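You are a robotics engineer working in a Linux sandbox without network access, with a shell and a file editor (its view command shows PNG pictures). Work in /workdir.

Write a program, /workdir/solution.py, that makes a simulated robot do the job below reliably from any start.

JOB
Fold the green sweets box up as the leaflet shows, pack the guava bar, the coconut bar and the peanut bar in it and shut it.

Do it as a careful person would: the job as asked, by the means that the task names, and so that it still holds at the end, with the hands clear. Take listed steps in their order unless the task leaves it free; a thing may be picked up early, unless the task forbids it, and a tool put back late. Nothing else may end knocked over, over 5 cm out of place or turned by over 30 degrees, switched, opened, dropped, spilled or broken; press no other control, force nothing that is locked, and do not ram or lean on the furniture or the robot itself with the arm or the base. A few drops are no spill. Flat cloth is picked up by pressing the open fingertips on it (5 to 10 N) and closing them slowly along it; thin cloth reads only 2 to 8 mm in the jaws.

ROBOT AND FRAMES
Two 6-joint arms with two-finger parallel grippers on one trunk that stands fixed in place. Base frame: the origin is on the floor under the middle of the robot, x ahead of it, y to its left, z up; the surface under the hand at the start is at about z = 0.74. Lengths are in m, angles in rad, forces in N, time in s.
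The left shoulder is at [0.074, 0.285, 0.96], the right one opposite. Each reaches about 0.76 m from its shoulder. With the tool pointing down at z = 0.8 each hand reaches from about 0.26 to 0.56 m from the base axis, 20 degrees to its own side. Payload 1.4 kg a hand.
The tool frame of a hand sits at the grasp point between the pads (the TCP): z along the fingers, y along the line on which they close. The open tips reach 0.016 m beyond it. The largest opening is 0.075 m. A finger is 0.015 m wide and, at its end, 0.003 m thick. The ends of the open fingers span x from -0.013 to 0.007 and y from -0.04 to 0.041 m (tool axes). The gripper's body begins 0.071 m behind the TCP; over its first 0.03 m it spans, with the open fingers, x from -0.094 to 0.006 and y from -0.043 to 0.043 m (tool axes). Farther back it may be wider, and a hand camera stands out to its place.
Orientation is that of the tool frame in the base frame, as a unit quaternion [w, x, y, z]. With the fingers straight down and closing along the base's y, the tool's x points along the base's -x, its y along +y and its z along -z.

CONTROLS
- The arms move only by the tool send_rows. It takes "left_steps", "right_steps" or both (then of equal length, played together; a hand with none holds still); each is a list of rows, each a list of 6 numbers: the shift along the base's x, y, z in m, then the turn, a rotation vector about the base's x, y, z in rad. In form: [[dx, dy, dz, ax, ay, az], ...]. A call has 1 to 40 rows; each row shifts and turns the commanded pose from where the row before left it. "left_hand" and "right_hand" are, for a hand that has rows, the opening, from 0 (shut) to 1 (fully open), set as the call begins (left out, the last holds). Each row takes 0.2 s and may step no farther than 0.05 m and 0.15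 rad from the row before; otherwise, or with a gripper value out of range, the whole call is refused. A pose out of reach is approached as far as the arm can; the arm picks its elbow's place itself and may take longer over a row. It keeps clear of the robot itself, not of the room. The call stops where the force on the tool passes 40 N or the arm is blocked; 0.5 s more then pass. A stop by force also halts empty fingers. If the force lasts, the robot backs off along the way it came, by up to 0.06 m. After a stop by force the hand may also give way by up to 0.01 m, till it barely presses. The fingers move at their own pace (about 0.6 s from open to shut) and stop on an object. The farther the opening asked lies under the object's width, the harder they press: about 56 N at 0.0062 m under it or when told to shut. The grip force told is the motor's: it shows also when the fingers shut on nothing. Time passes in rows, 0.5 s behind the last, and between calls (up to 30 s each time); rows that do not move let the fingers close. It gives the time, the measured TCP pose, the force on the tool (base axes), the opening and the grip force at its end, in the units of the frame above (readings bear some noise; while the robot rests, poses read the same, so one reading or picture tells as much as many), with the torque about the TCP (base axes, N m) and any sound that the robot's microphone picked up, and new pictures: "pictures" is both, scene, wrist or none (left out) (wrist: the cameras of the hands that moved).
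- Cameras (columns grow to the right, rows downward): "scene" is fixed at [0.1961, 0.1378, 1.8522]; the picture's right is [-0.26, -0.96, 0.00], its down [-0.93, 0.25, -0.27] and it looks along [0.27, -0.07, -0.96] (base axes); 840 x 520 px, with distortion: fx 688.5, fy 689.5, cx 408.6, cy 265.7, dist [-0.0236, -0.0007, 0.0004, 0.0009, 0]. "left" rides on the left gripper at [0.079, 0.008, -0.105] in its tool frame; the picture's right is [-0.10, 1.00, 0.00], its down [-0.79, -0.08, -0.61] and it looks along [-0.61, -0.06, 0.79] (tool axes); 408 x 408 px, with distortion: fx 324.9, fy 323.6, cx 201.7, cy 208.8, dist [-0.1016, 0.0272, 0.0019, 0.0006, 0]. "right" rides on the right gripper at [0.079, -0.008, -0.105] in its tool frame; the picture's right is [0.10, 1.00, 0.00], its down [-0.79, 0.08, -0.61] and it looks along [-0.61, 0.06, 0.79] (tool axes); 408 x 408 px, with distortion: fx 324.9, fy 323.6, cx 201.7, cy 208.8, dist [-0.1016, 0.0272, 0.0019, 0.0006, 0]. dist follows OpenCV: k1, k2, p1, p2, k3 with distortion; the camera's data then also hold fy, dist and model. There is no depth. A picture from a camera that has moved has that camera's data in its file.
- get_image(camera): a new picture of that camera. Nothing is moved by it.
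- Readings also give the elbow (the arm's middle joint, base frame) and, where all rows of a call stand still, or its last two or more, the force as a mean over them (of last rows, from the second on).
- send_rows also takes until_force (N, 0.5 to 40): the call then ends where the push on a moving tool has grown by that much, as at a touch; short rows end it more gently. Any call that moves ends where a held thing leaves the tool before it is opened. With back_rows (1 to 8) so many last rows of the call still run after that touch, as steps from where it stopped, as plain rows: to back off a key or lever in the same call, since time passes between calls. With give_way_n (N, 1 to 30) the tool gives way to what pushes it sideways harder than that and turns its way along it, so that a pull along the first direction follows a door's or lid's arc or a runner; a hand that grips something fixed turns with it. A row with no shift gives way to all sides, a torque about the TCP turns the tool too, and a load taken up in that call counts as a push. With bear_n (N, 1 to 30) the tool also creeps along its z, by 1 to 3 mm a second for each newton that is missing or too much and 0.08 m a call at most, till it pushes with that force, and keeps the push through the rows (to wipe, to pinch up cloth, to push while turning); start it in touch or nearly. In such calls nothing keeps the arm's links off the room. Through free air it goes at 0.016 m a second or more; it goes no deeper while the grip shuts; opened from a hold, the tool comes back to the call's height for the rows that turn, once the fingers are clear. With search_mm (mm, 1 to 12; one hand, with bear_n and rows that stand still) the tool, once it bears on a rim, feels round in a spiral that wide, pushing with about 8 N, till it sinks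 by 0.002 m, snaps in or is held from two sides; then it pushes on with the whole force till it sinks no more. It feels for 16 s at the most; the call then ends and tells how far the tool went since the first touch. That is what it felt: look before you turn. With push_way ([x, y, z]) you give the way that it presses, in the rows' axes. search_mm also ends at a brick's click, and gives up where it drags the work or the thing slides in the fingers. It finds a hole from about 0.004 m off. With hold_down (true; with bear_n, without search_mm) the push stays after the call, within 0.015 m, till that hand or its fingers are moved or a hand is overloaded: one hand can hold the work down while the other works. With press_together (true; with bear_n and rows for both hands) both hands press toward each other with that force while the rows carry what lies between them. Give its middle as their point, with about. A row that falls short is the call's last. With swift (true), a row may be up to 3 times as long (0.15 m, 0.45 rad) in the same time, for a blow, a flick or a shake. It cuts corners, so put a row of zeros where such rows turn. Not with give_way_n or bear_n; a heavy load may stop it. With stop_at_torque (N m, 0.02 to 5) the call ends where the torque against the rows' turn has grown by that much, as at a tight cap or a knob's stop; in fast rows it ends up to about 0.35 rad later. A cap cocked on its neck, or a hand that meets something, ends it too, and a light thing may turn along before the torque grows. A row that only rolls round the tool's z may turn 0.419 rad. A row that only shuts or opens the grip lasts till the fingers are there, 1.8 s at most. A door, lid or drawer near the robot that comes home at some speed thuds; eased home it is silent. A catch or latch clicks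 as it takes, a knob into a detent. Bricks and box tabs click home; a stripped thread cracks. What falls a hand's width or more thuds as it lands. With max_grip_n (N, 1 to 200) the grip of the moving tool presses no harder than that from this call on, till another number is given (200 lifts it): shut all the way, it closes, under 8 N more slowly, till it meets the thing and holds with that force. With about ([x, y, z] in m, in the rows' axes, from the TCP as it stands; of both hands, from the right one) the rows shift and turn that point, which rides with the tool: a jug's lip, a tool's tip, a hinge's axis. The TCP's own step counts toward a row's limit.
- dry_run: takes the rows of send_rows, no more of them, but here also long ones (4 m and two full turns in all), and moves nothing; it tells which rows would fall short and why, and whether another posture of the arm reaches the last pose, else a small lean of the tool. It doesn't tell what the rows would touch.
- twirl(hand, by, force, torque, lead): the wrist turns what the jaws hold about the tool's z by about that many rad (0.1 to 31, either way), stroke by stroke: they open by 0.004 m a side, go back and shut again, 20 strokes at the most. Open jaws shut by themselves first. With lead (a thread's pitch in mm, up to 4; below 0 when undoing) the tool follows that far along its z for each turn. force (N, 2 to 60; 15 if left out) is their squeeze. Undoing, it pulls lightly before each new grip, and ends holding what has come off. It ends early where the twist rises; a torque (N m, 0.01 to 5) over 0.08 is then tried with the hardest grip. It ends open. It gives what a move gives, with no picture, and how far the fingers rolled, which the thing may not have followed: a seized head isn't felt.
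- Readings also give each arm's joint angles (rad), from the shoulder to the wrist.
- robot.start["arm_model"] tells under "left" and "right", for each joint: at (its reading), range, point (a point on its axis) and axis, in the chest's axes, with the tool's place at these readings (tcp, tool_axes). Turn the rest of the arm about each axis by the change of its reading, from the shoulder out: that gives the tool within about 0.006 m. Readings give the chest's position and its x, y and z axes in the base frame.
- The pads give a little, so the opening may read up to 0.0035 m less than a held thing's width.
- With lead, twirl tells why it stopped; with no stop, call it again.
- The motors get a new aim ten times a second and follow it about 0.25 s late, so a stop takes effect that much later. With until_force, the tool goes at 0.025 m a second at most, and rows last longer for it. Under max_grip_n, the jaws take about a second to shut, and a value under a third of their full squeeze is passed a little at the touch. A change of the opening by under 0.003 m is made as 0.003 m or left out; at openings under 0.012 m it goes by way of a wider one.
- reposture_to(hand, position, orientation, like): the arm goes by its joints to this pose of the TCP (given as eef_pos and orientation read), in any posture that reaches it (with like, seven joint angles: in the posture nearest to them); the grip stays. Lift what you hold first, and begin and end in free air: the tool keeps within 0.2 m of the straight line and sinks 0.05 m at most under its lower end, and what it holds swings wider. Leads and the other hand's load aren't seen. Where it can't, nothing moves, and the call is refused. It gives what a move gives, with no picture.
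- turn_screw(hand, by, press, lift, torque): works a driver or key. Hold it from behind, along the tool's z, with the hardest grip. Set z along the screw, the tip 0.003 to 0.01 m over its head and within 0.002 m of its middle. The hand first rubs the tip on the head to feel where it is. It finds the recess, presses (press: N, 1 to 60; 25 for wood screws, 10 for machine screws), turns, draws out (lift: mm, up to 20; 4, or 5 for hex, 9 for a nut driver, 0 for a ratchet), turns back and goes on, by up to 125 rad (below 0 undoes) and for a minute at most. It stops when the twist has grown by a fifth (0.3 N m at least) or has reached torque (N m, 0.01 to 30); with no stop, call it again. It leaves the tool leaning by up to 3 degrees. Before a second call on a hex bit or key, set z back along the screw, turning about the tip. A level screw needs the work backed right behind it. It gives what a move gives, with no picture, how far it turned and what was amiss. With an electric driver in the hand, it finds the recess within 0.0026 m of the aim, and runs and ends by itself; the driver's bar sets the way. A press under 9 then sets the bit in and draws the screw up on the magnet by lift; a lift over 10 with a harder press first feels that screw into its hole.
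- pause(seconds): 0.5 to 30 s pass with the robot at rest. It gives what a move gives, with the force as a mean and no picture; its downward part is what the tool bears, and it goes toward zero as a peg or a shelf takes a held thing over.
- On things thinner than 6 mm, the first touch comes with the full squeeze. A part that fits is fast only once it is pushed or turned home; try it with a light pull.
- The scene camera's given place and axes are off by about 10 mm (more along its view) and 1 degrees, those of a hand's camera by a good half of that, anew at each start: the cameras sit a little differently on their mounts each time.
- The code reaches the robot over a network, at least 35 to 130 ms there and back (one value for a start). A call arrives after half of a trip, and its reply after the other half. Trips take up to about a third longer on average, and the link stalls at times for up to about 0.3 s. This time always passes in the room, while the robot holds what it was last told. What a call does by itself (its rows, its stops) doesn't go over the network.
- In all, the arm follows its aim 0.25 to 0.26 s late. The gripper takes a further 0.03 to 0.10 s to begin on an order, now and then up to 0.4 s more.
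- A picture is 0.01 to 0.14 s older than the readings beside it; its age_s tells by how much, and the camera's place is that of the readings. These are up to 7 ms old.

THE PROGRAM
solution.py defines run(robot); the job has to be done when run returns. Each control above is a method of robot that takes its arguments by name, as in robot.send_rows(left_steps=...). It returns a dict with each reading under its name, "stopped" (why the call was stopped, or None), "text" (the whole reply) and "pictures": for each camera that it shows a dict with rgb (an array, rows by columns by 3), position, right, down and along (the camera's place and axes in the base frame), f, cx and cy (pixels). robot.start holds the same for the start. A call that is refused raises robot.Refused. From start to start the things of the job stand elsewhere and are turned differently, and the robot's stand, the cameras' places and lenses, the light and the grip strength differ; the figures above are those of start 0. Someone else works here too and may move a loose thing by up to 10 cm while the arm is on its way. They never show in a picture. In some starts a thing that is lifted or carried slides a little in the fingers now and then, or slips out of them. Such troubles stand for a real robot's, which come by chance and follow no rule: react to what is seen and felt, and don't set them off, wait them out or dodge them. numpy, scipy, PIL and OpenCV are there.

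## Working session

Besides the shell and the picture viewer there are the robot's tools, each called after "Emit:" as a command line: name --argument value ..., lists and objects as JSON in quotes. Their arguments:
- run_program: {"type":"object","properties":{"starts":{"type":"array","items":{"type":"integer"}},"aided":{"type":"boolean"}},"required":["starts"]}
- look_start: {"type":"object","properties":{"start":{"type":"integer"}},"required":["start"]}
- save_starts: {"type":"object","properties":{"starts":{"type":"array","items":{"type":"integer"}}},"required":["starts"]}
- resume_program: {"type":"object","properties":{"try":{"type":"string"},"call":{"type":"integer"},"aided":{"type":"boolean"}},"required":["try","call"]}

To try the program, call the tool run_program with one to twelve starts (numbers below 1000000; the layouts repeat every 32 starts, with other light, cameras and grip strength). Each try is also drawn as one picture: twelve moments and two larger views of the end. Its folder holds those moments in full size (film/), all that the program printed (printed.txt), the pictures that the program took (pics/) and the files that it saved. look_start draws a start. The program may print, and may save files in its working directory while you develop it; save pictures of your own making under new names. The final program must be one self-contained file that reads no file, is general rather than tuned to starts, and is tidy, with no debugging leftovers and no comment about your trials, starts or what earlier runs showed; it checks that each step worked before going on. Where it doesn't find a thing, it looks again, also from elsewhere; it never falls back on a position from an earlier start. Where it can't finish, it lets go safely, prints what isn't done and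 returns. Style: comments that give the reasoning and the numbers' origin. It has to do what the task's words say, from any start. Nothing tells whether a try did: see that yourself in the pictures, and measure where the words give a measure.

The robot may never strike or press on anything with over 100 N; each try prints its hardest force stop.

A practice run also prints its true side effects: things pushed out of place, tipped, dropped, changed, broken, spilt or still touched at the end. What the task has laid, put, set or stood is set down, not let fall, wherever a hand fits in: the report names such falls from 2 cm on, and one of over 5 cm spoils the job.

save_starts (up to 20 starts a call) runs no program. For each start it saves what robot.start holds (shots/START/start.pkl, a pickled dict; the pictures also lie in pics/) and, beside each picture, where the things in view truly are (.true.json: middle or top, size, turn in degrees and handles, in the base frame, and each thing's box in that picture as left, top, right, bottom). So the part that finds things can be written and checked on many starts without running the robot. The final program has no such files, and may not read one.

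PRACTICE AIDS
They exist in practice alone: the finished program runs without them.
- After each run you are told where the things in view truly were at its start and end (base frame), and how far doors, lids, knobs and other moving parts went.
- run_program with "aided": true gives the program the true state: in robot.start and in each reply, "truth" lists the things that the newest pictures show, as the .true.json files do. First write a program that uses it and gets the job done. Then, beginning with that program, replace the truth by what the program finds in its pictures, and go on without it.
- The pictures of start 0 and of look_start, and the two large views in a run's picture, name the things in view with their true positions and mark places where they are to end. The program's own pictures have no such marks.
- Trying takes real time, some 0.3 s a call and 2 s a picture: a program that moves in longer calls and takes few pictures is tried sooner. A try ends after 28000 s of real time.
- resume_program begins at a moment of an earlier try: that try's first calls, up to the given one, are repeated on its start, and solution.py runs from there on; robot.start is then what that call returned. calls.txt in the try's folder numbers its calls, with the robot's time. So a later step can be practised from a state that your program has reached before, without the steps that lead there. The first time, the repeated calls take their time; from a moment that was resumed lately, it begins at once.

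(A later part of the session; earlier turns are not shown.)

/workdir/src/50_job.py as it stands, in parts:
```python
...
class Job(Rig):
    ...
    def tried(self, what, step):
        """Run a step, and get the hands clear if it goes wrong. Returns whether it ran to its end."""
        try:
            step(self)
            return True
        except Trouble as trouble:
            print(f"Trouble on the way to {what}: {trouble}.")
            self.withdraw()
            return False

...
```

Emit:
run_program --starts '[1,11,14,15]' --aided true

```text
start 1: the program ran to its end; ended at 499 s after 191 calls; force stops 0; side effects: none; picture: runs/061_start1/film.png
truly, at the start (base frame, m): green sweets box middle [0.397, -0.125, 0.741], turned -85.0 degrees; guava bar middle [0.289, 0.051, 0.748], turned -112.0 degrees; green sweets box inside top [0.401, -0.124, 0.743], turned -85.0 degrees; coconut bar middle [0.457, -0.449, 0.748], turned -177.0 degrees; peanut bar middle [0.494, 0.129, 0.748], turned 110.0 degrees; green sweets box right front ear middle [0.32, -0.237, 0.741], turned to -0.0 degrees (shut 90.0, open 0.0); green sweets box right outer wall middle [0.407, -0.239, 0.741], turned to -0.0 degrees (shut 90.0, open 0.0); green sweets box right wall top middle [0.41, -0.274, 0.741], turned to 0.0 degrees (shut 90.0, open 0.0); green sweets box right inner wall middle [0.413, -0.308, 0.741], turned to 0.0 degrees (shut 90.0, open 0.0); green sweets box front wall middle [0.31, -0.132, 0.741], turned to 0.0 degrees (shut 90.0, open 0.0); green sweets box right back ear middle [0.492, -0.222, 0.741], turned to 0.0 degrees (shut 90.0, open 0.0); green sweets box back wall middle [0.485, -0.117, 0.741], turned to -0.0 degrees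 (shut 90.0, open 0.0); green sweets box right lid wing middle [0.579, -0.204, 0.741], turned to 0.0 degrees (shut 90.0, open 0.0); green sweets box left front ear middle [0.301, -0.028, 0.741], turned to -0.0 degrees (shut 90.0, open 0.0); green sweets box left outer wall middle [0.387, -0.01, 0.741], turned to -0.0 degrees (shut 90.0, open 0.0); green sweets box lid middle [0.571, -0.11, 0.741], turned to -0.0 degrees (shut 90.0, open 0.0)
truly, at the end (base frame, m): green sweets box middle [0.357, -0.016, 0.742], turned -176.0 degrees; guava bar middle [0.368, 0.384, 0.748], turned -179.0 degrees; green sweets box inside top [0.357, -0.02, 0.743], turned -176.0 degrees; coconut bar middle [0.39, -0.488, 0.748], turned -179.0 degrees; peanut bar middle [0.373, 0.28, 0.748], turned -180.0 degrees; green sweets box tuck flap middle [0.374, -0.272, 0.741], turned to 0.0 degrees (shut 90.0, open 0.0); green sweets box right lid wing middle [0.273, -0.196, 0.742], turned to 0.9 degrees (shut 90.0, open 0.0); green sweets box lid middle [0.368, -0.19, 0.741], turned to 0.0 degrees (shut 90.0, open 0.0); green sweets box left lid wing middle [0.463, -0.184, 0.742], turned to 0.3 degrees (shut 90.0, open 0.0); green sweets box right back ear middle [0.258, -0.109, 0.742], turned to 0.3 degrees (shut 90.0, open 0.0); green sweets box back wall middle [0.363, -0.104, 0.742], turned to -0.0 degrees (shut 90.0, open 0.0); green sweets box left back ear middle [0.467, -0.095, 0.742], turned to 0.4 degrees (shut 90.0, open 0.0); green sweets box front wall middle [0.351, 0.072, 0.741], turned to 0.0 degrees (shut 90.0, open 0.0); green sweets box right front ear middle [0.246, 0.064, 0.742], turned to 0.1 degrees (shut 90.0, open 0.0)
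truly, parts that move: green sweets box right front ear turns from 90 (shut) to 0 (open) degrees: -0 at the start, -0 to 0.1 on the way, 0.1 at the end; green sweets box right outer wall turns from 90 (shut) to 0 (open) degrees: -0 at the start, -0 to 0.2 on the way, 0 at the end; green sweets box right wall top turns from 90 (shut) to 0 (open) degrees: 0 at the start, 0 to 0 on the way, 0 at the end; green sweets box right inner wall turns from 90 (shut) to 0 (open) degrees: 0 at the start, 0 to 0 on the way, 0 at the end; green sweets box front wall turns from 90 (shut) to 0 (open) degrees: 0 at the start, 0 to 0.2 on the way, 0 at the end; green sweets box right back ear turns from 90 (shut) to 0 (open) degrees: 0 at the start, 0 to 0.3 on the way, 0.3 at the end; green sweets box back wall turns from 90 (shut) to 0 (open) degrees: -0 at the start, -0 to -0 on the way, -0 at the end; green sweets box right lid wing turns from 90 (shut) to 0 (open) degrees: 0 at the start, 0 to 1 on the way, 0.9 at the end
troubles 5 | Stopped: it did not work to lift the front's edge. Not done: raise the front and back walls; fold the side walls; pack the bars; shut the box.

start 11: the program ran to its end; ended at 1155 s after 487 calls; force stops 0; side effects: none; picture: runs/061_start11/film.png
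truly, at the start (base frame, m): green sweets box middle [0.488, -0.058, 0.741], turned -48.0 degrees; guava bar middle [0.657, 0.295, 0.748], turned -75.0 degrees; green sweets box inside top [0.491, -0.055, 0.743], turned -48.0 degrees; coconut bar middle [0.389, -0.316, 0.748], turned 95.0 degrees; peanut bar middle [0.467, 0.297, 0.748], turned -136.0 degrees; green sweets box left front ear middle [0.353, -0.039, 0.741], turned to -0.0 degrees (shut 90.0, open 0.0); green sweets box front wall middle [0.423, -0.117, 0.741], turned to 0.0 degrees (shut 90.0, open 0.0); green sweets box left outer wall middle [0.41, 0.027, 0.741], turned to -0.0 degrees (shut 90.0, open 0.0); green sweets box left inner wall middle [0.364, 0.078, 0.741], turned to 0.0 degrees (shut 90.0, open 0.0); green sweets box right front ear middle [0.495, -0.194, 0.741], turned to -0.0 degrees (shut 90.0, open 0.0); green sweets box left wall top middle [0.387, 0.053, 0.741], turned to 0.0 degrees (shut 90.0, open 0.0); green sweets box right outer wall middle [0.565, -0.142, 0.741], turned to -0.0 degrees (shut 90.0, open 0.0); green sweets box left back ear middle [0.481, 0.078, 0.741], turned to 0.0 degrees (shut 90.0, open 0.0); green sweets box back wall middle [0.553, 0.002, 0.741], turned to -0.0 degrees (shut 90.0, open 0.0); green sweets box right wall top middle [0.589, -0.168, 0.741], turned to 0.0 degrees (shut 90.0, open 0.0); green sweets box right inner wall middle [0.612, -0.193, 0.741], turned to 0.0 degrees (shut 90.0, open 0.0)
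truly, at the end (base frame, m): green sweets box middle [0.423, -0.017, 0.741], turned -89.0 degrees; guava bar middle [0.43, 0.009, 0.751], turned 1.0 degrees; green sweets box inside top [0.427, -0.017, 0.743], turned -89.0 degrees; coconut bar middle [0.412, -0.054, 0.751], turned -179.0 degrees; peanut bar middle [0.382, 0.32, 0.748], turned 180.0 degrees; green sweets box right lid wing middle [0.483, -0.112, 0.86], turned to -1.2 degrees (shut 90.0, open 0.0); green sweets box right wall top middle [0.424, -0.098, 0.805], turned to 80.7 degrees (shut 90.0, open 0.0); green sweets box right outer wall middle [0.424, -0.101, 0.773], turned to 89.6 degrees (shut 90.0, open 0.0); green sweets box right inner wall middle [0.424, -0.094, 0.775], turned to 98.6 degrees (shut 90.0, open 0.0); green sweets box left lid wing middle [0.48, 0.078, 0.86], turned to 0.2 degrees (shut 90.0, open 0.0); green sweets box left wall top middle [0.422, 0.063, 0.805], turned to 82.6 degrees (shut 90.0, open 0.0); green sweets box left outer wall middle [0.422, 0.066, 0.773], turned to 89.6 degrees (shut 90.0, open 0.0); green sweets box left inner wall middle [0.422, 0.059, 0.774], turned to 96.7 degrees (shut 90.0, open 0.0); green sweets box tuck flap middle [0.476, -0.017, 0.941], turned to 16.8 degrees (shut 90.0, open 0.0)
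truly, parts that move: green sweets box left front ear turns from 90 (shut) to 0 (open) degrees: -0 at the start, -47.6 to 172 on the way, 89.5 at the end; green sweets box front wall turns from 90 (shut) to 0 (open) degrees: 0 at the start, 0 to 153.4 on the way, 90.3 at the end; green sweets box left outer wall turns from 90 (shut) to 0 (open) degrees: -0 at the start, -0.1 to 90.4 on the way, 89.6 at the end; green sweets box left inner wall turns from 90 (shut) to 0 (open) degrees: 0 at the start, -0.1 to 111 on the way, 96.7 at the end; green sweets box right front ear turns from 90 (shut) to 0 (open) degrees: -0 at the start, -47.6 to 168.9 on the way, 89.5 at the end; green sweets box left wall top turns from 90 (shut) to 0 (open) degrees: 0 at the start, 0 to 99.2 on the way, 82.6 at the end; green sweets box right outer wall turns from 90 (shut) to 0 (open) degrees: -0 at the start, -0.2 to 90.4 on the way, 89.6 at the end; green sweets box left back ear turns from 90 (shut) to 0 (open) degrees: 0 at the start, -16.3 to 165.4 on the way, 89.5 at the end
troubles 5 | Stopped: it did not work to pack the coconut bar. Not done: pack the bars; shut the box.

start 14: the program ran to its end; ended at 1112 s after 494 calls; force stops 0; side effects: none; picture: runs/061_start14/film.png
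truly, at the start (base frame, m): green sweets box middle [0.419, -0.032, 0.741], turned -101.0 degrees; green sweets box inside top [0.422, -0.033, 0.743], turned -101.0 degrees; coconut bar middle [0.444, -0.407, 0.748], turned 122.0 degrees; peanut bar middle [0.597, 0.099, 0.748], turned -7.0 degrees; green sweets box right wall top middle [0.391, -0.18, 0.741], turned to 0.0 degrees (shut 90.0, open 0.0); green sweets box right inner wall middle [0.385, -0.213, 0.741], turned to 0.0 degrees (shut 90.0, open 0.0); green sweets box right outer wall middle [0.397, -0.146, 0.741], turned to -0.0 degrees (shut 90.0, open 0.0); green sweets box right front ear middle [0.314, -0.12, 0.741], turned to -0.0 degrees (shut 90.0, open 0.0); green sweets box right back ear middle [0.484, -0.152, 0.741], turned to 0.0 degrees (shut 90.0, open 0.0); green sweets box front wall middle [0.332, -0.016, 0.741], turned to 0.0 degrees (shut 90.0, open 0.0); green sweets box back wall middle [0.505, -0.049, 0.741], turned to -0.0 degrees (shut 90.0, open 0.0); green sweets box right lid wing middle [0.573, -0.158, 0.741], turned to 0.0 degrees (shut 90.0, open 0.0); green sweets box lid middle [0.59, -0.065, 0.741], turned to -0.0 degrees (shut 90.0, open 0.0); green sweets box left front ear middle [0.353, 0.087, 0.741], turned to -0.0 degrees (shut 90.0, open 0.0); green sweets box left outer wall middle [0.44, 0.081, 0.741], turned to -0.0 degrees (shut 90.0, open 0.0); green sweets box left back ear middle [0.523, 0.055, 0.741], turned to 0.0 degrees (shut 90.0, open 0.0)
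truly, at the end (base frame, m): green sweets box right wall top middle [0.415, -0.09, 0.805], turned to 80.8 degrees (shut 90.0, open 0.0); green sweets box left wall top middle [0.421, 0.071, 0.805], turned to 81.0 degrees (shut 90.0, open 0.0); green sweets box right outer wall middle [0.415, -0.093, 0.773], turned to 89.6 degrees (shut 90.0, open 0.0); green sweets box right lid wing middle [0.417, -0.082, 0.779], turned to 89.1 degrees (shut 90.0, open 0.0); green sweets box left outer wall middle [0.421, 0.074, 0.773], turned to 89.6 degrees (shut 90.0, open 0.0); green sweets box right inner wall middle [0.415, -0.086, 0.775], turned to 98.5 degrees (shut 90.0, open 0.0); green sweets box left lid wing middle [0.422, 0.063, 0.779], turned to 89.1 degrees (shut 90.0, open 0.0); green sweets box left inner wall middle [0.421, 0.067, 0.775], turned to 98.3 degrees (shut 90.0, open 0.0); green sweets box lid middle [0.419, -0.01, 0.802], turned to 91.4 degrees (shut 90.0, open 0.0); green sweets box front wall middle [0.361, -0.008, 0.773], turned to 89.3 degrees (shut 90.0, open 0.0); green sweets box tuck flap middle [0.364, -0.008, 0.772], turned to 88.2 degrees (shut 90.0, open 0.0); green sweets box back wall middle [0.474, -0.012, 0.773], turned to 91.0 degrees (shut 90.0, open 0.0)
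truly, parts that move: green sweets box right wall top turns from 90 (shut) to 0 (open) degrees: 0 at the start, 0 to 98.7 on the way, 80.8 at the end; green sweets box right inner wall turns from 90 (shut) to 0 (open) degrees: 0 at the start, 0 to 109.1 on the way, 98.5 at the end; green sweets box right outer wall turns from 90 (shut) to 0 (open) degrees: -0 at the start, -0.1 to 90.4 on the way, 89.6 at the end; green sweets box right front ear turns from 90 (shut) to 0 (open) degrees: -0 at the start, -55.1 to 172 on the way, 89.5 at the end; green sweets box right back ear turns from 90 (shut) to 0 (open) degrees: 0 at the start, -18.7 to 161.2 on the way, 89.5 at the end; green sweets box front wall turns from 90 (shut) to 0 (open) degrees: 0 at the start, 0 to 155.6 on the way, 89.3 at the end; green sweets box back wall turns from 90 (shut) to 0 (open) degrees: -0 at the start, -0.1 to 144.7 on the way, 91 at the end; green sweets box right lid wing turns from 90 (shut) to 0 (open) degrees: 0 at the start, -1.5 to 165.8 on the way, 89.1 at the end
troubles 0 | The box is folded, packed and shut.

start 15: the program ran to its end; ended at 1193 s after 562 calls; force stops 2, the hardest at 40 N; side effects: none; picture: runs/061_start15/film.png
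truly, at the start (base frame, m): green sweets box middle [0.458, -0.019, 0.741], turned -160.0 degrees; guava bar middle [0.429, 0.255, 0.748], turned -56.0 degrees; green sweets box inside top [0.459, -0.022, 0.743], turned -160.0 degrees; coconut bar middle [0.465, -0.351, 0.748], turned -177.0 degrees; peanut bar middle [0.536, 0.236, 0.748], turned -78.0 degrees; green sweets box right inner wall middle [0.285, -0.083, 0.741], turned to -0.0 degrees (shut 90.0, open 0.0); green sweets box right wall top middle [0.317, -0.071, 0.741], turned to -0.0 degrees (shut 90.0, open 0.0); green sweets box right outer wall middle [0.35, -0.059, 0.741], turned to -0.0 degrees (shut 90.0, open 0.0); green sweets box right back ear middle [0.39, -0.136, 0.741], turned to 0.0 degrees (shut 90.0, open 0.0); green sweets box right lid wing middle [0.429, -0.216, 0.741], turned to 0.0 degrees (shut 90.0, open 0.0); green sweets box right front ear middle [0.329, 0.026, 0.741], turned to -0.0 degrees (shut 90.0, open 0.0); green sweets box back wall middle [0.489, -0.101, 0.741], turned to -0.0 degrees (shut 90.0, open 0.0); green sweets box lid middle [0.519, -0.182, 0.741], turned to -0.0 degrees (shut 90.0, open 0.0); green sweets box front wall middle [0.427, 0.064, 0.741], turned to 0.0 degrees (shut 90.0, open 0.0); green sweets box tuck flap middle [0.547, -0.26, 0.741], turned to -0.0 degrees (shut 90.0, open 0.0); green sweets box left back ear middle [0.586, -0.063, 0.741], turned to 0.0 degrees (shut 90.0, open 0.0)
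truly, at the end (base frame, m): green sweets box middle [0.399, -0.013, 0.741], turned -94.0 degrees; guava bar middle [0.406, 0.012, 0.751], turned -3.0 degrees; green sweets box inside top [0.403, -0.013, 0.743], turned -94.0 degrees; coconut bar middle [0.385, -0.44, 0.748], turned 179.0 degrees; peanut bar middle [0.383, 0.422, 0.748], turned -1.0 degrees; green sweets box right lid wing middle [0.451, -0.112, 0.86], turned to -1.3 degrees (shut 90.0, open 0.0); green sweets box right wall top middle [0.393, -0.093, 0.805], turned to 80.4 degrees (shut 90.0, open 0.0); green sweets box left lid wing middle [0.464, 0.078, 0.86], turned to 0.2 degrees (shut 90.0, open 0.0); green sweets box right outer wall middle [0.393, -0.096, 0.773], turned to 89.6 degrees (shut 90.0, open 0.0); green sweets box right inner wall middle [0.393, -0.089, 0.775], turned to 98.8 degrees (shut 90.0, open 0.0); green sweets box left wall top middle [0.404, 0.067, 0.805], turned to 80.0 degrees (shut 90.0, open 0.0); green sweets box left outer wall middle [0.404, 0.07, 0.773], turned to 89.6 degrees (shut 90.0, open 0.0); green sweets box tuck flap middle [0.451, -0.017, 0.941], turned to 18.9 degrees (shut 90.0, open 0.0)
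truly, parts that move: green sweets box right inner wall turns from 90 (shut) to 0 (open) degrees: -0 at the start, -0 to 109 on the way, 98.8 at the end; green sweets box right wall top turns from 90 (shut) to 0 (open) degrees: -0 at the start, -0 to 99.1 on the way, 80.4 at the end; green sweets box right outer wall turns from 90 (shut) to 0 (open) degrees: -0 at the start, -1.4 to 90.5 on the way, 89.6 at the end; green sweets box right back ear turns from 90 (shut) to 0 (open) degrees: 0 at the start, -19.4 to 162.4 on the way, 89.5 at the end; green sweets box right lid wing turns from 90 (shut) to 0 (open) degrees: 0 at the start, -1.5 to 0.5 on the way, -1.3 at the end; green sweets box right front ear turns from 90 (shut) to 0 (open) degrees: -0 at the start, -43.2 to 171.6 on the way, 89.5 at the end; green sweets box back wall turns from 90 (shut) to 0 (open) degrees: -0 at the start, -0.4 to 145 on the way, 89.3 at the end; green sweets box lid turns from 90 (shut) to 0 (open) degrees: -0 at the start, -13.7 to 12.1 on the way, -1.3 at the end
troubles 9 | Stopped: it did not work to pack the coconut bar. Not done: pack the bars; shut the box.
```

```bash
cd /workdir; for s in 1 11 14 15; do echo "== $s"; sed 's/Trouble on the way to/TR/' runs/061_start$s/full.txt | cut -c1-150; done
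```

```text
== 1
cal 14 t42 382,-136,-86 d-15,-11,-1 12
14 bars g(276,40,66) c(432,-460,0)d(-25,-11) p(484,116,-72)
W [ 360.  -40. -183.]
29 parked c 363,-502,-1
37 STOP carry:12 stopped in row 1 (left hand): the held thing left the tool; the commanded pose is now the measured one
TR move the peanut bar aside: a hand was stopped on its way.
51 bars g(276,40,66) c(364,-500,0)d(-26,-12) p(480,120,-72)
67 parked p 367,275,-1
82 parked g 363,381,-0
(62/445) lay blank cros 86 t193 384,-129,-125 d-15,-11,-2
(140/378) lay blank cros 90 t221 351,-57,-153 d-13,-11,-2
lay blank cros 94 t248 355,-44,-172 d-12,-11,-2
lay blank cros 98 t260 358,-41,-177 d-12,-11,-2
lay blank cros 102 t271 359,-41,-178 d-12,-11,-1
107 bars g(364,380,0) c(364,-500,0)d(-26,-12) p(364,272,0)
cal 132 t385 355,-37,-178 d-16,-7,-1 28
140 STOP pry:24 left hand : row 1 (row 1: the arm would meet the robot's body; short by 0.01 m and 0.035 rad)
TR lift the front's edge: a hand was stopped on its way.
145 STOP draw_back:3 left hand : row 1 (row 1: the arm would meet the robot's body; short by 0.017 m and 0.017 rad)
146 STOP draw_back:3 left hand : row 1 (row 1: the arm would meet the robot's body; short by 0.017 m and 0.017 rad)
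lift front's e 148 t420 342,-23,-177 d-15,-7,-1
149 STOP pry:17 left hand : row 8 (row 8: the arm would meet the robot's body; short by 0.022 m and 0.0 rad)
TR lift the front's edge: a hand was stopped on its way.
lift front's e 160 t442 342,-23,-177 d-15,-7,-1
167 STOP pry:20 left hand : row 7 (row 7: the arm would meet the robot's body; short by 0.011 m and 0.035 rad)
TR lift the front's edge: a hand was stopped on its way.
173 STOP draw_back:3 left hand : row 1 (row 1: the arm would meet the robot's body; short by 0.016 m and 0.017 rad)
174 STOP draw_back:3 left hand : row 1 (row 1: the arm would meet the robot's body; short by 0.018 m and 0.017 rad)
lift front's e 176 t468 341,-22,-177 d-16,-6,-1
TR lift the front's edge: something is in the left hand's way.
lift front's e 186 t488 342,-22,-177 d-15,-6,-1
Stopped: it did not work to lift the front's edge. Not done: raise the front and back walls; fold the side walls; pack the bars; shut the box.
calls 191 t 498.6
== 11
cal 14 t41 485,-60,-48 d-3,-2,0 11
14 bars g(644,296,-72) c(384,-320,-84) p(460,300,42)
30 parked c 380,-442,1
48 parked p 380,321,-1
lay blank cros 52 t126 417,-23,-106 d-3,-4,-0
(100/458) lay blank cros 56 t141 388,7,-150 d-3,-3,-0
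lay blank cros 60 t166 386,16,-172 d-3,-3,-1
lay blank cros 64 t177 387,19,-178 d-3,-2,-0
cal 94 t292 386,17,-178 d-4,-4,-0 28
lift front's e 105 t327 385,18,-178 d-4,-3,-0 F14
lift tuck's ed 116 t355 384,17,-178 d-4,-3,-0 T18
raise walls 141 t415 383,-4,-177 d-3,-4,0 F91 B80 RFE-24 LFE-24
set box straig 160 t468 423,-21,-90 d-2,-4,-1
fold ears in 184 t525 423,-20,-89 d-3,-3,-0 F79 B63 RFE96 RBE89
fold ears in 207 t584 424,-22,-90 d-2,-5,-1 F74 LFE98 LBE94
raise side 229 t631 425,-18,-89 d-1,-3,-0 F89 RO35
256 heard click, click
fold side wall 264 t688 422,-17,-90 d-1,-3,-0 B90 RFE90 RO90 RT80 RI99 LBE75
raise side 287 t729 421,-21,-91 d-2,-5,-0 LBE84!75 LO36
321 heard click, click
fold side wall 329 t797 424,-18,-91 d-1,-5,-0 LFE90 LBE90 LO90 LT83 LI97
358 parked g 383,426,1
(423/61) pack guava bar 381 t901 424,-17,-91 d-2,-4,-0
TR pack the coconut bar: the coconut bar is not where it was.
(425/54) pack coconut b 396 t933 424,-18,-91 d-2,-5,-0
(428/57) pack coconut b 412 t972 424,-19,-91 d-1,-6,-0
TR pack the coconut bar: the coconut bar is not where it was.
(426/55) pack coconut b 426 t1004 424,-18,-91 d-1,-5,-0
TR pack the coconut bar: the coconut bar is out of reach.
(160/291) (374/76) pack coconut b 446 t1060 368,-57,-90 d-3,-5,-0
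(423/55) set box straig 459 t1087 422,-23,-90 d-1,-6,-1
TR pack the coconut bar: the coconut bar is out of reach.
(425/55) pack coconut b 469 t1111 422,-22,-90 d-1,-5,-1
TR pack the coconut bar: the coconut bar is not where it was.
(416/56) pack coconut b 482 t1146 422,-22,-90 d-1,-5,-1
Stopped: it did not work to pack the coconut bar. Not done: pack the bars; shut the box.
calls 487 t 1155.2
== 14
cal 14 t42 411,-37,-101 d-8,-5,-0 11
14 bars g(312,164,-12) c(428,-416,-60) p(584,92,-6)
29 parked c 361,-442,-0
44 parked g 363,321,-0
61 parked p 363,427,-0
(426/202) lay blank cros 65 t152 383,-1,-145 d-7,-4,-1
lay blank cros 69 t179 388,16,-171 d-6,-5,-0
lay blank cros 73 t191 388,18,-179 d-6,-3,-1
cal 103 t307 388,15,-179 d-6,-6,-1 27
lift front's e 114 t340 387,15,-179 d-6,-6,-1 F15
lift tuck's ed 124 t368 386,14,-180 d-7,-6,-1 T19
raise walls 151 t430 385,-1,-179 d-5,-7,-2 F93 B82 RFE-28 RBE-6 LFE-28 LBE-6
set box straig 174 t486 422,-23,-90 d-6,-8,-1 F88
fold ears in 192 t539 423,-21,-90 d-5,-6,-1 F80 B65 RFE98 RBE91
fold ears in 215 t598 423,-23,-90 d-6,-8,-1 F75 LFE98 LBE92
raise side 237 t645 422,-16,-90 d-4,-5,-1 F92 RO35
260 heard click, click
fold side wall 268 t699 418,-14,-92 d-5,-6,-1 B90 RFE90 RO90 RT80 RI99 LBE75
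raise side 288 t738 413,-18,-92 d-4,-8,-1 LBE85!75 LO36
314 heard click, click
fold side wall 322 t796 414,-19,-93 d-4,-8,-1 LFE90 LBE90 LO90 LT80 LI99
(437/56) pack guava bar 341 t835 414,-17,-93 d-4,-6,-1
(434/65) pack coconut b 367 t880 413,-19,-93 d-5,-7,-1
pack peanut ba 385 t920 414,-18,-93 d-4,-6,-1
fold wing in 417 t972 414,-18,-93 d-4,-6,-1 RW88
fold wing in 446 t1026 416,-20,-93 d-4,-8,-1 LW89
shut lid 464 t1058 417,-17,-93 d-3,-8,-1 T44
483 STOP insist:2 stopped in row 3 (right hand): the held thing left the tool; the commanded pose is now the measured one
shut lid 494 t1112 416,-17,-93 d-2,-7,-1 L91 T88
The box is folded, packed and shut.
calls 494 t 1111.7
== 15
cal 14 t42 467,-17,-159 d9,2,1 12
14 bars g(432,256,-54) c(476,-348,6) p(532,244,-72)
29 parked c 400,-441,-0
TR move the guava bar aside: the guava bar is not where it was.
64 parked g 381,322,-1
77 parked p 381,426,0
lay blank cros 81 t181 400,17,-172 d9,2,1
lay blank cros 85 t192 395,18,-176 d8,2,0
lay blank cros 89 t203 392,20,-176 d9,2,1
lay blank cros 93 t214 391,19,-176 d9,2,1
lay blank cros 97 t224 391,19,-177 d9,1,1
lay blank cros 101 t235 389,20,-177 d9,2,1
cal 131 t350 389,20,-177 d9,2,1 27
141 STOP pry:21 stopped in row 1 (left hand):  40 N 
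TR lift the front's edge: a hand was stopped on its way.
lift front's e 152 t384 387,21,-177 d7,2,1
161 STOP pry:21 stopped in row 1 (left hand):  40 N 
TR lift the front's edge: a hand was stopped on its way.
lift front's e 170 t413 388,19,-177 d8,2,1
lift front's e 182 t442 386,17,-177 d8,3,1 F15
lift tuck's ed 194 t472 385,15,-177 d8,2,1 T19
raise walls 227 t538 384,-7,-175 d9,0,1 F91 B82 RFE-21 RBE-6 LFE-21 LBE-6
set box straig 247 t590 419,-19,-90 d10,2,1
fold ears in 271 t646 420,-18,-90 d10,3,1 F79 B64 RFE98 RBE92
fold ears in 295 t706 420,-19,-90 d10,2,1 F74 LFE98 LBE70
raise side 318 t752 419,-13,-89 d11,4,1 F91 RO36
346 heard click, click
fold side wall 354 t811 415,-10,-92 d10,3,1 B90 RFE90 RO90 RT80 RI99 LBE75
raise side 381 t854 410,-11,-93 d10,2,0 LBE88 LO37
419 heard click, click
fold side wall 427 t923 411,-12,-93 d12,2,0 LFE90 LO90 LT80 LI99
(439/75) pack guava bar 453 t968 409,-10,-93 d10,3,1
TR pack the coconut bar: the coconut bar is not where it was.
(442/57) pack coconut b 475 t1008 410,-11,-93 d11,2,1
TR pack the coconut bar: the coconut bar is not where it was.
(439/76) pack coconut b 493 t1045 409,-11,-93 d10,2,1
TR pack the coconut bar: the coconut bar is not where it was.
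(441/72) pack coconut b 509 t1080 410,-11,-93 d11,2,1
TR pack the coconut bar: the coconut bar is not where it was.
(439/75) pack coconut b 524 t1113 410,-11,-93 d11,2,1
TR pack the coconut bar: the coconut bar is not where it was.
(440/76) pack coconut b 540 t1149 409,-11,-93 d10,2,1
TR pack the coconut bar: the coconut bar is not where it was.
(440/72) pack coconut b 557 t1184 410,-11,-93 d11,2,1
Stopped: it did not work to pack the coconut bar. Not done: pack the bars; shut the box.
calls 562 t 1193.3
```

```bash
cd /workdir && ls src dev runs | head -120 && wc -l src/*
```

```text
dev:
ba0.py
base.py
bk.py
build.sh
cal0.py
cal1.py
col0.py
dry.py
e
e1.py
e10.py
e11.py
e12.py
e13.py
e14.py
e15.py
e16.py
e17.py
e18.py
e19.py
e2.py
e20.py
e3.py
e4.py
e5.py
e6.py
e7.py
e8.py
e9.py
ed.py
f1.py
fake.py
fit0.py
fr0.py
g1.py
g2.py
g3.py
g4.py
g5.py
g6.py
g7.py
g8.py
geo.py
hand.py
hooks.py
kin.py
lay.py
ld.py
mini.py
mk.sh
mont.py
real.py
rect0.py
rp.py
st0.py
st1.py
t1.py
t2.py
t3.py
t4.py
t5.py
t6.py
tcal.py
tip0.py
tip1.py
tl.py
top.py
tr.py
trunk.py
ts.py
wrap.py
x
x1.py
xp.py

runs:
003_start17
004_start15
004_start17
004_start30
005_start17
006_start17
007_start17
008_start17
009_start17
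010_start17
011_start17
012_start17
013_start17
014_start17
015_start17
016_start17
017_start17
018_start17
019_start17
020_start17
021_start17
022_start17
023_start17
024_start17
025_start15
026_start15
027_start15
028_start15
029_start15
030_start15
031_start15
032_start15
033_start15
034_start15
035_start15
036_start15
037_start15
038_start15
039_start15
040_start15
041_start15
042_start15
043_start15
   80 src/10_math.py
  142 src/20_arm.py
  177 src/25_box.py
  189 src/30_see.py
   78 src/32_calibrate.py
   71 src/34_bars.py
  102 src/40_move.py
   84 src/45_table.py
  301 src/50_job.py
  133 src/60_handle.py
   95 src/62_arrange.py
  311 src/70_fold.py
   33 src/75_pack.py
   72 src/90_run.py
 1868 total
```

```bash
cd /workdir && cat src/10_math* src/20_arm* src/25_box*
```

```text
import re
from contextlib import suppress
from functools import cached_property
from typing import NamedTuple

import cv2
import numpy as np
from scipy import ndimage
from scipy.optimize import least_squares, minimize
from scipy.spatial.transform import Rotation

TABLE = 740.0                       # height of the table's top, from the task's sheet
UP = np.array([0.0, 0.0, 1.0])
DOWN = np.diag([-1.0, 1.0, -1.0])   # the tool with its fingers down, closing along y


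class Trouble(Exception):
    """A step did not work."""


# ---------------------------------------------------------------- small geometry

def vec(*values):
    return np.array(values, float)


def length(v):
    return np.sqrt((v * v).sum(-1))


def unit(v):
    return v / (length(v)[..., None] + 1e-12)


def cross(a, b):
    return np.stack([a[..., 1] * b[..., 2] - a[..., 2] * b[..., 1],
                     a[..., 2] * b[..., 0] - a[..., 0] * b[..., 2],
                     a[..., 0] * b[..., 1] - a[..., 1] * b[..., 0]], -1)


def turn(rotvec):
    return cv2.Rodrigues(np.asarray(rotvec, float))[0]


def turn_of(matrix):
    return Rotation.from_matrix(matrix).as_rotvec()


def rot_x(degrees):
    return turn([np.radians(degrees), 0, 0])


def rot_z(degrees):
    return turn([0, 0, np.radians(degrees)])


def heading(v):
    return np.degrees(np.arctan2(v[1], v[0]))


def wrap(degrees):
    return (degrees + 180) % 360 - 180


def hand(body, lean_x=0, lean_y=0):
    """Tool axes with the fingers down and the wrist leaning toward +x and +y by so many degrees.

    Each finger is a fin with one straight edge. Its slanted edge and the gripper's body point toward
    the heading `body`; the camera is on the other side and looks that way.
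    """
    return turn(np.radians([-lean_y, lean_x, 0])) @ rot_z(body) @ DOWN


def hand_angles(axes):
    """The arguments of `hand` that give these tool axes."""
    back = -axes[:, 2]
    lean = unit(back[:2]) * np.degrees(np.arccos(np.clip(back[2], -1, 1)))
    return vec(heading(-(turn(np.radians([lean[1], -lean[0], 0])) @ axes)[:, 0]), *lean)


# ---------------------------------------------------------------- the arms

def picture_camera(picture):
    """The place and axes that the robot tells for a picture's camera."""
    axes = np.array([picture["right"], picture["down"], picture["along"]]).T
    return vec(*picture["position"]) * 1000 - TABLE * UP, Rotation.from_matrix(axes).as_matrix()


class Arm:
    """One arm's kinematics, with the errors between its motors' readings and its real pose.

    A pose is (middle between the fingertips, tool axes). Calibration fills in `errors`.
    """

    JOINTS = [0, 1, 3, 4, 5, 6]     # the third of the seven readings is no joint on this robot
    FRICTION = vec(4, 14, 10, 6, 9, 8) / 1000       # rad by which a joint trails its command in free air
    STIFFNESS = vec(80, 80, 80, 10, 10, 10) * 1000  # N mm per rad, from pressing on the table
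    SAG = vec(0, 2, 1, 12, 6, 0) / 1000             # rad per N m by which the links give beyond the motors
    SPARE = 0.07                                    # rad kept from each joint's end, to lead and press with
    TIP = 16                                        # from the TCP to the fingertips

    def __init__(self, name, start):
        model, chest = start["arm_model"][name], vec(*start["chest position"])
        self.name = name
        self.side = 1 if name == "left" else -1     # the sign of its shoulder's y
        self.zero = np.array(model["at"])[self.JOINTS]
        self.limits = np.array(model["range"])[self.JOINTS].T + [[self.SPARE], [-self.SPARE]]
        self.points = (np.array(model["point"])[self.JOINTS] + chest) * 1000 - TABLE * UP
        self.axes = unit(np.array(model["axis"])[self.JOINTS])
        self.skew = cross(np.eye(3), self.axes[:, None])
        self.tool = Rotation.from_matrix(np.array(model["tool_axes"]).T).as_matrix()
        self.tip = (np.array(model["tcp"]) + chest) * 1000 - TABLE * UP + self.tool[:, 2] * self.TIP
        self.errors = np.zeros((3, 6))              # the camera's shift and turn; the joints' offsets; their sag
        self.table_colour = None                    # as this arm's camera sees it
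        self.carries = None                         # the bar in its fingers
        self.read(start)
        self.forget_command()
        place, tool = self.chain(self.q)[:2]
        camera = picture_camera(start["pictures"][name])
        self.bracket = tool.T @ (camera[0] - place), tool.T @ camera[1]

    def read(self, reply):
        self.q = np.array(reply[self.name + "_joint angles"])[self.JOINTS]
        self.width = reply[self.name + "_gripper_width"] * 1000
        self.grip = reply[self.name + "_grip_force"]

    def forget_command(self):
        self.command = self.q.copy()                # what the motors were last told
        self.goal = self.q.copy()                   # where they were meant to get by that
        self.lead = np.zeros(6)                     # the share of the command that beats friction
        self.bias = np.zeros(6)                     # the share that takes out a miss that was measured
        self.push = np.zeros(6)                     # the force and torque that the fingertips are to exert

    def chain(self, q):
        """Fingertips, tool axes, and each joint's point and axis of an ideal arm; q may be a stack."""
        angle = (q - self.zero)[..., None, None]
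        steps = np.eye(3) + np.sin(angle) * self.skew + (1 - np.cos(angle)) * (self.skew @ self.skew)
        rotation, shift, points, axes = np.broadcast_to(np.eye(3), (*q.shape[:-1], 3, 3)), 0, [], []
        for j in range(6):
            points.append(rotation @ self.points[j] + shift)
            axes.append(rotation @ self.axes[j])
            rotation = rotation @ steps[..., j, :, :]
            shift = points[j] - rotation @ self.points[j]
        return rotation @ self.tip + shift, rotation @ self.tool, np.stack(points, -2), np.stack(axes, -2)

    def weight(self, q):
        """Torque (N m) of the arm's own weight at each joint, from rough link masses (kg)."""
        place, tool, points, axes = self.chain(q)
        masses = vec(0, 1.2, 1.0, 0.4, 0.35, 0.6)[:, None]
        middles = points.copy()
        middles[..., 1:3, :] = (points[..., 1:3, :] + points[..., 2:4, :]) / 2
        middles[..., 3:5, :] = points[..., 4:6, :]
        middles[..., 5, :] = place + tool @ vec(-44, 0, -116)
        beyond = np.triu(np.ones((6, 6)))
        lever = beyond @ (masses * middles) - beyond @ masses * points
        return (cross(lever, -9.81 * UP) * axes).sum(-1) / 1000

    def real(self, q):
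        return self.chain(q + self.errors[1] + (self.SAG + self.errors[2]) * self.weight(q))

    def pose(self, q=None):
        return self.real(self.q if q is None else q)[:2]

    def mount(self):
        """The camera's place and axes in the tool's frame, from the fingertips."""
        place, axes = self.bracket
        return place + axes @ self.errors[0, :3], axes @ turn(self.errors[0, 3:])

    def camera(self, q):
        (place, tool), (shift, axes) = self.pose(q), self.mount()
        return place + tool @ shift, tool @ axes

    def jacobian(self, q):
        place, tool, points, axes = self.real(q)
        return place, tool, np.vstack([cross(axes, place - points).T, axes.T])

    def solve(self, pose, q=None, give=15):
        """The readings near q at which the hand really has this pose; None if there are none.

        Where a joint comes to its end, the fingertips still go to their place, and the hand may be
        turned by up to `give` degrees from what was asked.
        """
        if q is None:
            plane = heading(pose[0] - self.points[0])
            q = vec(np.radians(plane), 0.5, 1.4, 1.0, 1.57, np.radians(plane - hand_angles(pose[1])[0]))
        low, high = self.limits
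        weights = vec(1, 1, 1, 25, 25, 25)
        q = np.clip(q, low, high)
        for _ in range(30):
            place, tool, jacobian = self.jacobian(q)
            miss = np.r_[pose[0] - place, turn_of(pose[1] @ tool.T)]
            free = np.ones(6, bool)
            for _ in range(3):
                part = jacobian * weights[:, None] * free
                step = np.linalg.solve(part.T @ part + np.eye(6), part.T @ (miss * weights))
                stuck = ((q <= low) & (step < 0)) | ((q >= high) & (step > 0))
                if not stuck.any():
                    break
                free &= ~stuck
            size = np.abs(step).max()
            q = np.clip(q + step * min(1, 0.4 / (size + 1e-9)), low, high)
            if size < 0.002:
                return q if length(miss[:3]) < 3 and np.degrees(length(miss[3:])) < give + 0.3 else None
        return None

    def advance(self, q, push):
        """The row that takes the command on to these readings and this push."""
        before = self.chain(self.command)
        # Friction is met by leading each joint in the way that it is going.
        self.lead = np.clip(self.lead + 1.5 * (q - self.goal), -self.FRICTION, self.FRICTION)
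        self.goal, self.push, self.command = q, push, q + self.lead + self.bias
        if push.any():
            self.command += self.jacobian(q)[2].T @ push / self.STIFFNESS
        after = self.chain(self.command)
        shift = after[0] - before[0] - (after[1] - before[1])[:, 2] * self.TIP
        return np.r_[shift / 1000, turn_of(after[1] @ before[1].T)]

    def margin(self, q):
        """How far the tightest joint is from where it may go (rad)."""
        return np.minimum(q - self.limits[0], self.limits[1] - q).min()


# ---------------------------------------------------------------- the box

CARD = 3.0                          # the card's thickness; the creases bend about its middle
LEFT, RIGHT = -1, 1                 # the box's sides, as signs of its x
SIDES = (RIGHT, LEFT)


def make_panels():
    """Each panel's parent, a point of its crease, the way out from there, and its outline when flat.

    The box's frame: origin under the middle of the floor panel, y toward the lid, z up. The sizes were
    measured in hand-camera pictures of the flat blank.
    """
    def mirrored(half):
        return half + [(-x, y) for x, y in half[::-1]]

    panels = {
        "floor": (None, (0, 0), (0, 1), mirrored([(83.2, -56.6), (83.2, 56.6)])),
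        "front": ("floor", (0, -56.6), (0, -1),
                  mirrored([(5.4, -109.9), (9.6, -114), (11, -119.4), (79.8, -119.4), (79.8, -56.6)])),
        "back": ("floor", (0, 56.6), (0, 1), mirrored([(79.8, 56.6), (79.8, 119.4)])),
        "lid": ("back", (0, 119.4), (0, 1), mirrored([(72.1, 119.4), (72.1, 229.1)])),
        "tuck": ("lid", (0, 229.1), (0, 1),
                 mirrored([(67.3, 229.1), (67.3, 268.5), (64.4, 275.4), (60.2, 280.8), (54.5, 284.3), (48, 286.3)]))}
    ear = [(79.8, 59), (131, 59), (132.5, 63), (132.5, 101.6), (107.5, 115.6), (79.8, 117.3)]
    wing = [(72.1, 121.9), (73.9, 121.9), (88.9, 127), (102, 136.6), (116.4, 153.8), (126, 169.2), (126, 203.9),
            (72.1, 222.9)]
    for side in SIDES:
        for name, parent, crease, outline in (
                ("front ear", "front", 79.8, [(x, -y) for x, y in ear[::-1]]),
                ("back ear", "back", 79.8, ear),
                ("wing", "lid", 72.1, wing),
                ("outer", "floor", 83.2, [(83.2, -57.9), (146.3, -57.9), (146.3, 57.9), (83.2, 57.9)]),
                ("top", ("outer", side), 146.3, [(146.3, -57.9), (152.9, -53.8), (152.9, 53.8), (146.3, 57.9)]),
                ("inner", ("top", side), 152.9, [(152.9, -53.8), (214.6, -50.7), (214.6, 50.7), (152.9, 53.8)])):
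            panels[name, side] = (parent, (side * crease, 0), (side, 0), [(side * x, y) for x, y in outline[::side]])
    return {name: (parent, vec(*crease, CARD / 2), vec(*out, 0), np.array([(x, y, CARD / 2) for x, y in outline]))
            for name, (parent, crease, out, outline) in panels.items()}


PANELS = make_panels()
NAMES = list(PANELS)
CREASES = NAMES[1:]                 # a crease has the name of the panel that swings on it


def hangs_on(name, crease):
    return name is not None and (name == crease or hangs_on(PANELS[name][0], crease))


HANGS = np.array([[hangs_on(name, crease) for crease in CREASES] for name in NAMES])


def draw_plan():
    """The flat blank at two pixels a millimetre: each panel's number, and -1 beside the card."""
    plan = np.full((1200, 1200), -1, np.int8)
    for number, name in enumerate(NAMES):
        cv2.fillPoly(plan, [np.rint(PANELS[name][3][:, :2] * 2 + 600).astype(np.int32)], number)
    return plan


PLAN = draw_plan()


def panel_at(points):
    cells = np.clip(points[..., :2] * 2 + 600.5, 0, 1199).astype(int)
    return PLAN[cells[..., 1], cells[..., 0]]


def edge_points():
    """Points every 4 mm round each panel: their place, the edge's direction, their panel, and if it is cut.

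    A crease is listed once for either way that it may face.
    """
    found = []
    for number, name in enumerate(NAMES):
        outline = PANELS[name][3]
        for a, b in zip(outline, np.roll(outline, -1, 0)):
            along = unit(b - a)
            for distance in np.arange(3, length(b - a) - 2, 4):
                point = a + along * distance
                beyond = panel_at(point + cross(along, UP) * 1.2)
                neighbour = NAMES[beyond] if beyond >= 0 else "air"
                if neighbour == PANELS[name][0]:
                    found += [(point, along, number, False), (point, -along, number, False)]
                elif neighbour == "air" or PANELS[neighbour][0] != name:
                    found.append((point, along, number, True))
    return [np.array(column) for column in zip(*found)]


def face_points():
    """Points every 14 mm all over the blank, and their panels."""
    grid = np.mgrid[-210:211:14, -112:287:14, 0:1].reshape(3, -1).T + UP * CARD / 2
    return grid[panel_at(grid) >= 0], panel_at(grid)[panel_at(grid) >= 0]


EDGES = edge_points()
FACES = face_points()


def fold(angles):
    """For creases bent by these angles (degrees), the panels' turns and shifts from their flat places."""
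    turns, shifts = [np.eye(3)], [np.zeros(3)]
    for name in CREASES:
        parent, crease, out, _ = PANELS[name]
        bend = turn(cross(out, UP) * np.radians(angles.get(name, 0)))
        turns.append(turns[NAMES.index(parent)] @ bend)
        shifts.append(shifts[NAMES.index(parent)] + turns[NAMES.index(parent)] @ crease - turns[-1] @ crease)
    return np.array(turns), np.array(shifts)


def on_panel(name, x, y, angles, off=0):
    """Where the blank's point (x, y) lies, taken `off` out from the card's outer face, and the way inward."""
    turns, shifts = fold(angles)
    number = NAMES.index(name)
    return turns[number] @ vec(x, y, -off) + shifts[number], turns[number] @ UP


class Box:
    """Where the box lies and how its creases are bent."""

    def __init__(self, x, y, yaw, angles=()):
        self.place, self.axes = vec(x, y, 0), rot_z(yaw)
        self.angles = {name: 0.0 for name in CREASES} | dict(angles)

    @property
    def spot(self):
        return vec(*self.place[:2], heading(self.axes[:, 0]))

    def bent(self, angles):
        """A copy, lying level, with some creases bent otherwise."""
        return Box(*self.spot, self.angles | angles)

    def panels(self):
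        """The panels' turns and shifts from the flat blank to the robot's frame."""
        turns, shifts = fold(self.angles)
        return self.axes @ turns, shifts @ self.axes.T + self.place

    def faces(self):
        turns, shifts = self.panels()
        return np.einsum("nij,nj->ni", turns[FACES[1]], FACES[0]) + shifts[FACES[1]]

    def edges(self):
        turns, shifts = self.panels()
        return np.einsum("nij,nj->ni", turns[EDGES[2]], EDGES[0]) + shifts[EDGES[2]]

    def points(self):
        return np.vstack([self.faces(), self.edges()])

    def depths(self, eye, rays):
        """How far along each ray each panel lies; infinite where the ray passes it by."""
        turns, shifts = self.panels()
        eyes, ways = np.einsum("pji,pj->pi", turns, eye - shifts)[:, None], rays @ turns
        depth = (CARD / 2 - eyes[..., 2]) / (ways[..., 2] + 1e-9)
        hit = panel_at(eyes + ways * depth[..., None]) == np.arange(len(NAMES))[:, None]
        return np.where(hit & (depth > 0), depth, np.inf)

    def borders(self, eye):
        """Where green borders on something else as seen from `eye`: points, ways outward, panels.

        That is so along the box's outline, and along its cut edges, which are brown.
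        """
        _, along, panel, cut = EDGES
        points, turns = self.edges(), self.panels()[0][panel]
        along, face = np.einsum("nij,nj->ni", turns, along), turns[..., 2]
        distance = length(points - eye)
        rays = (points - eye) / distance[:, None]
        facing = -(rays * face).sum(1)
        out = unit(cross(rays, along)) * np.where(cut, np.sign(facing), 1)[:, None]
        points = points + np.where(cut[:, None], face * np.sign(facing)[:, None], out) * CARD / 2
        depths = self.depths(eye, unit(points + out * 2 - eye))
        depths[panel[cut], cut] = np.inf
        behind = depths.min(0) - distance
        shows_cut = cut & (-(rays * cross(along, face)).sum(1) * CARD > distance / 320)    # a pixel wide
        seen = np.where(np.isinf(behind), ~cut | (np.abs(facing) > 0.15), shows_cut & (behind > 6))
        return points[seen], out[seen], panel[seen]
```

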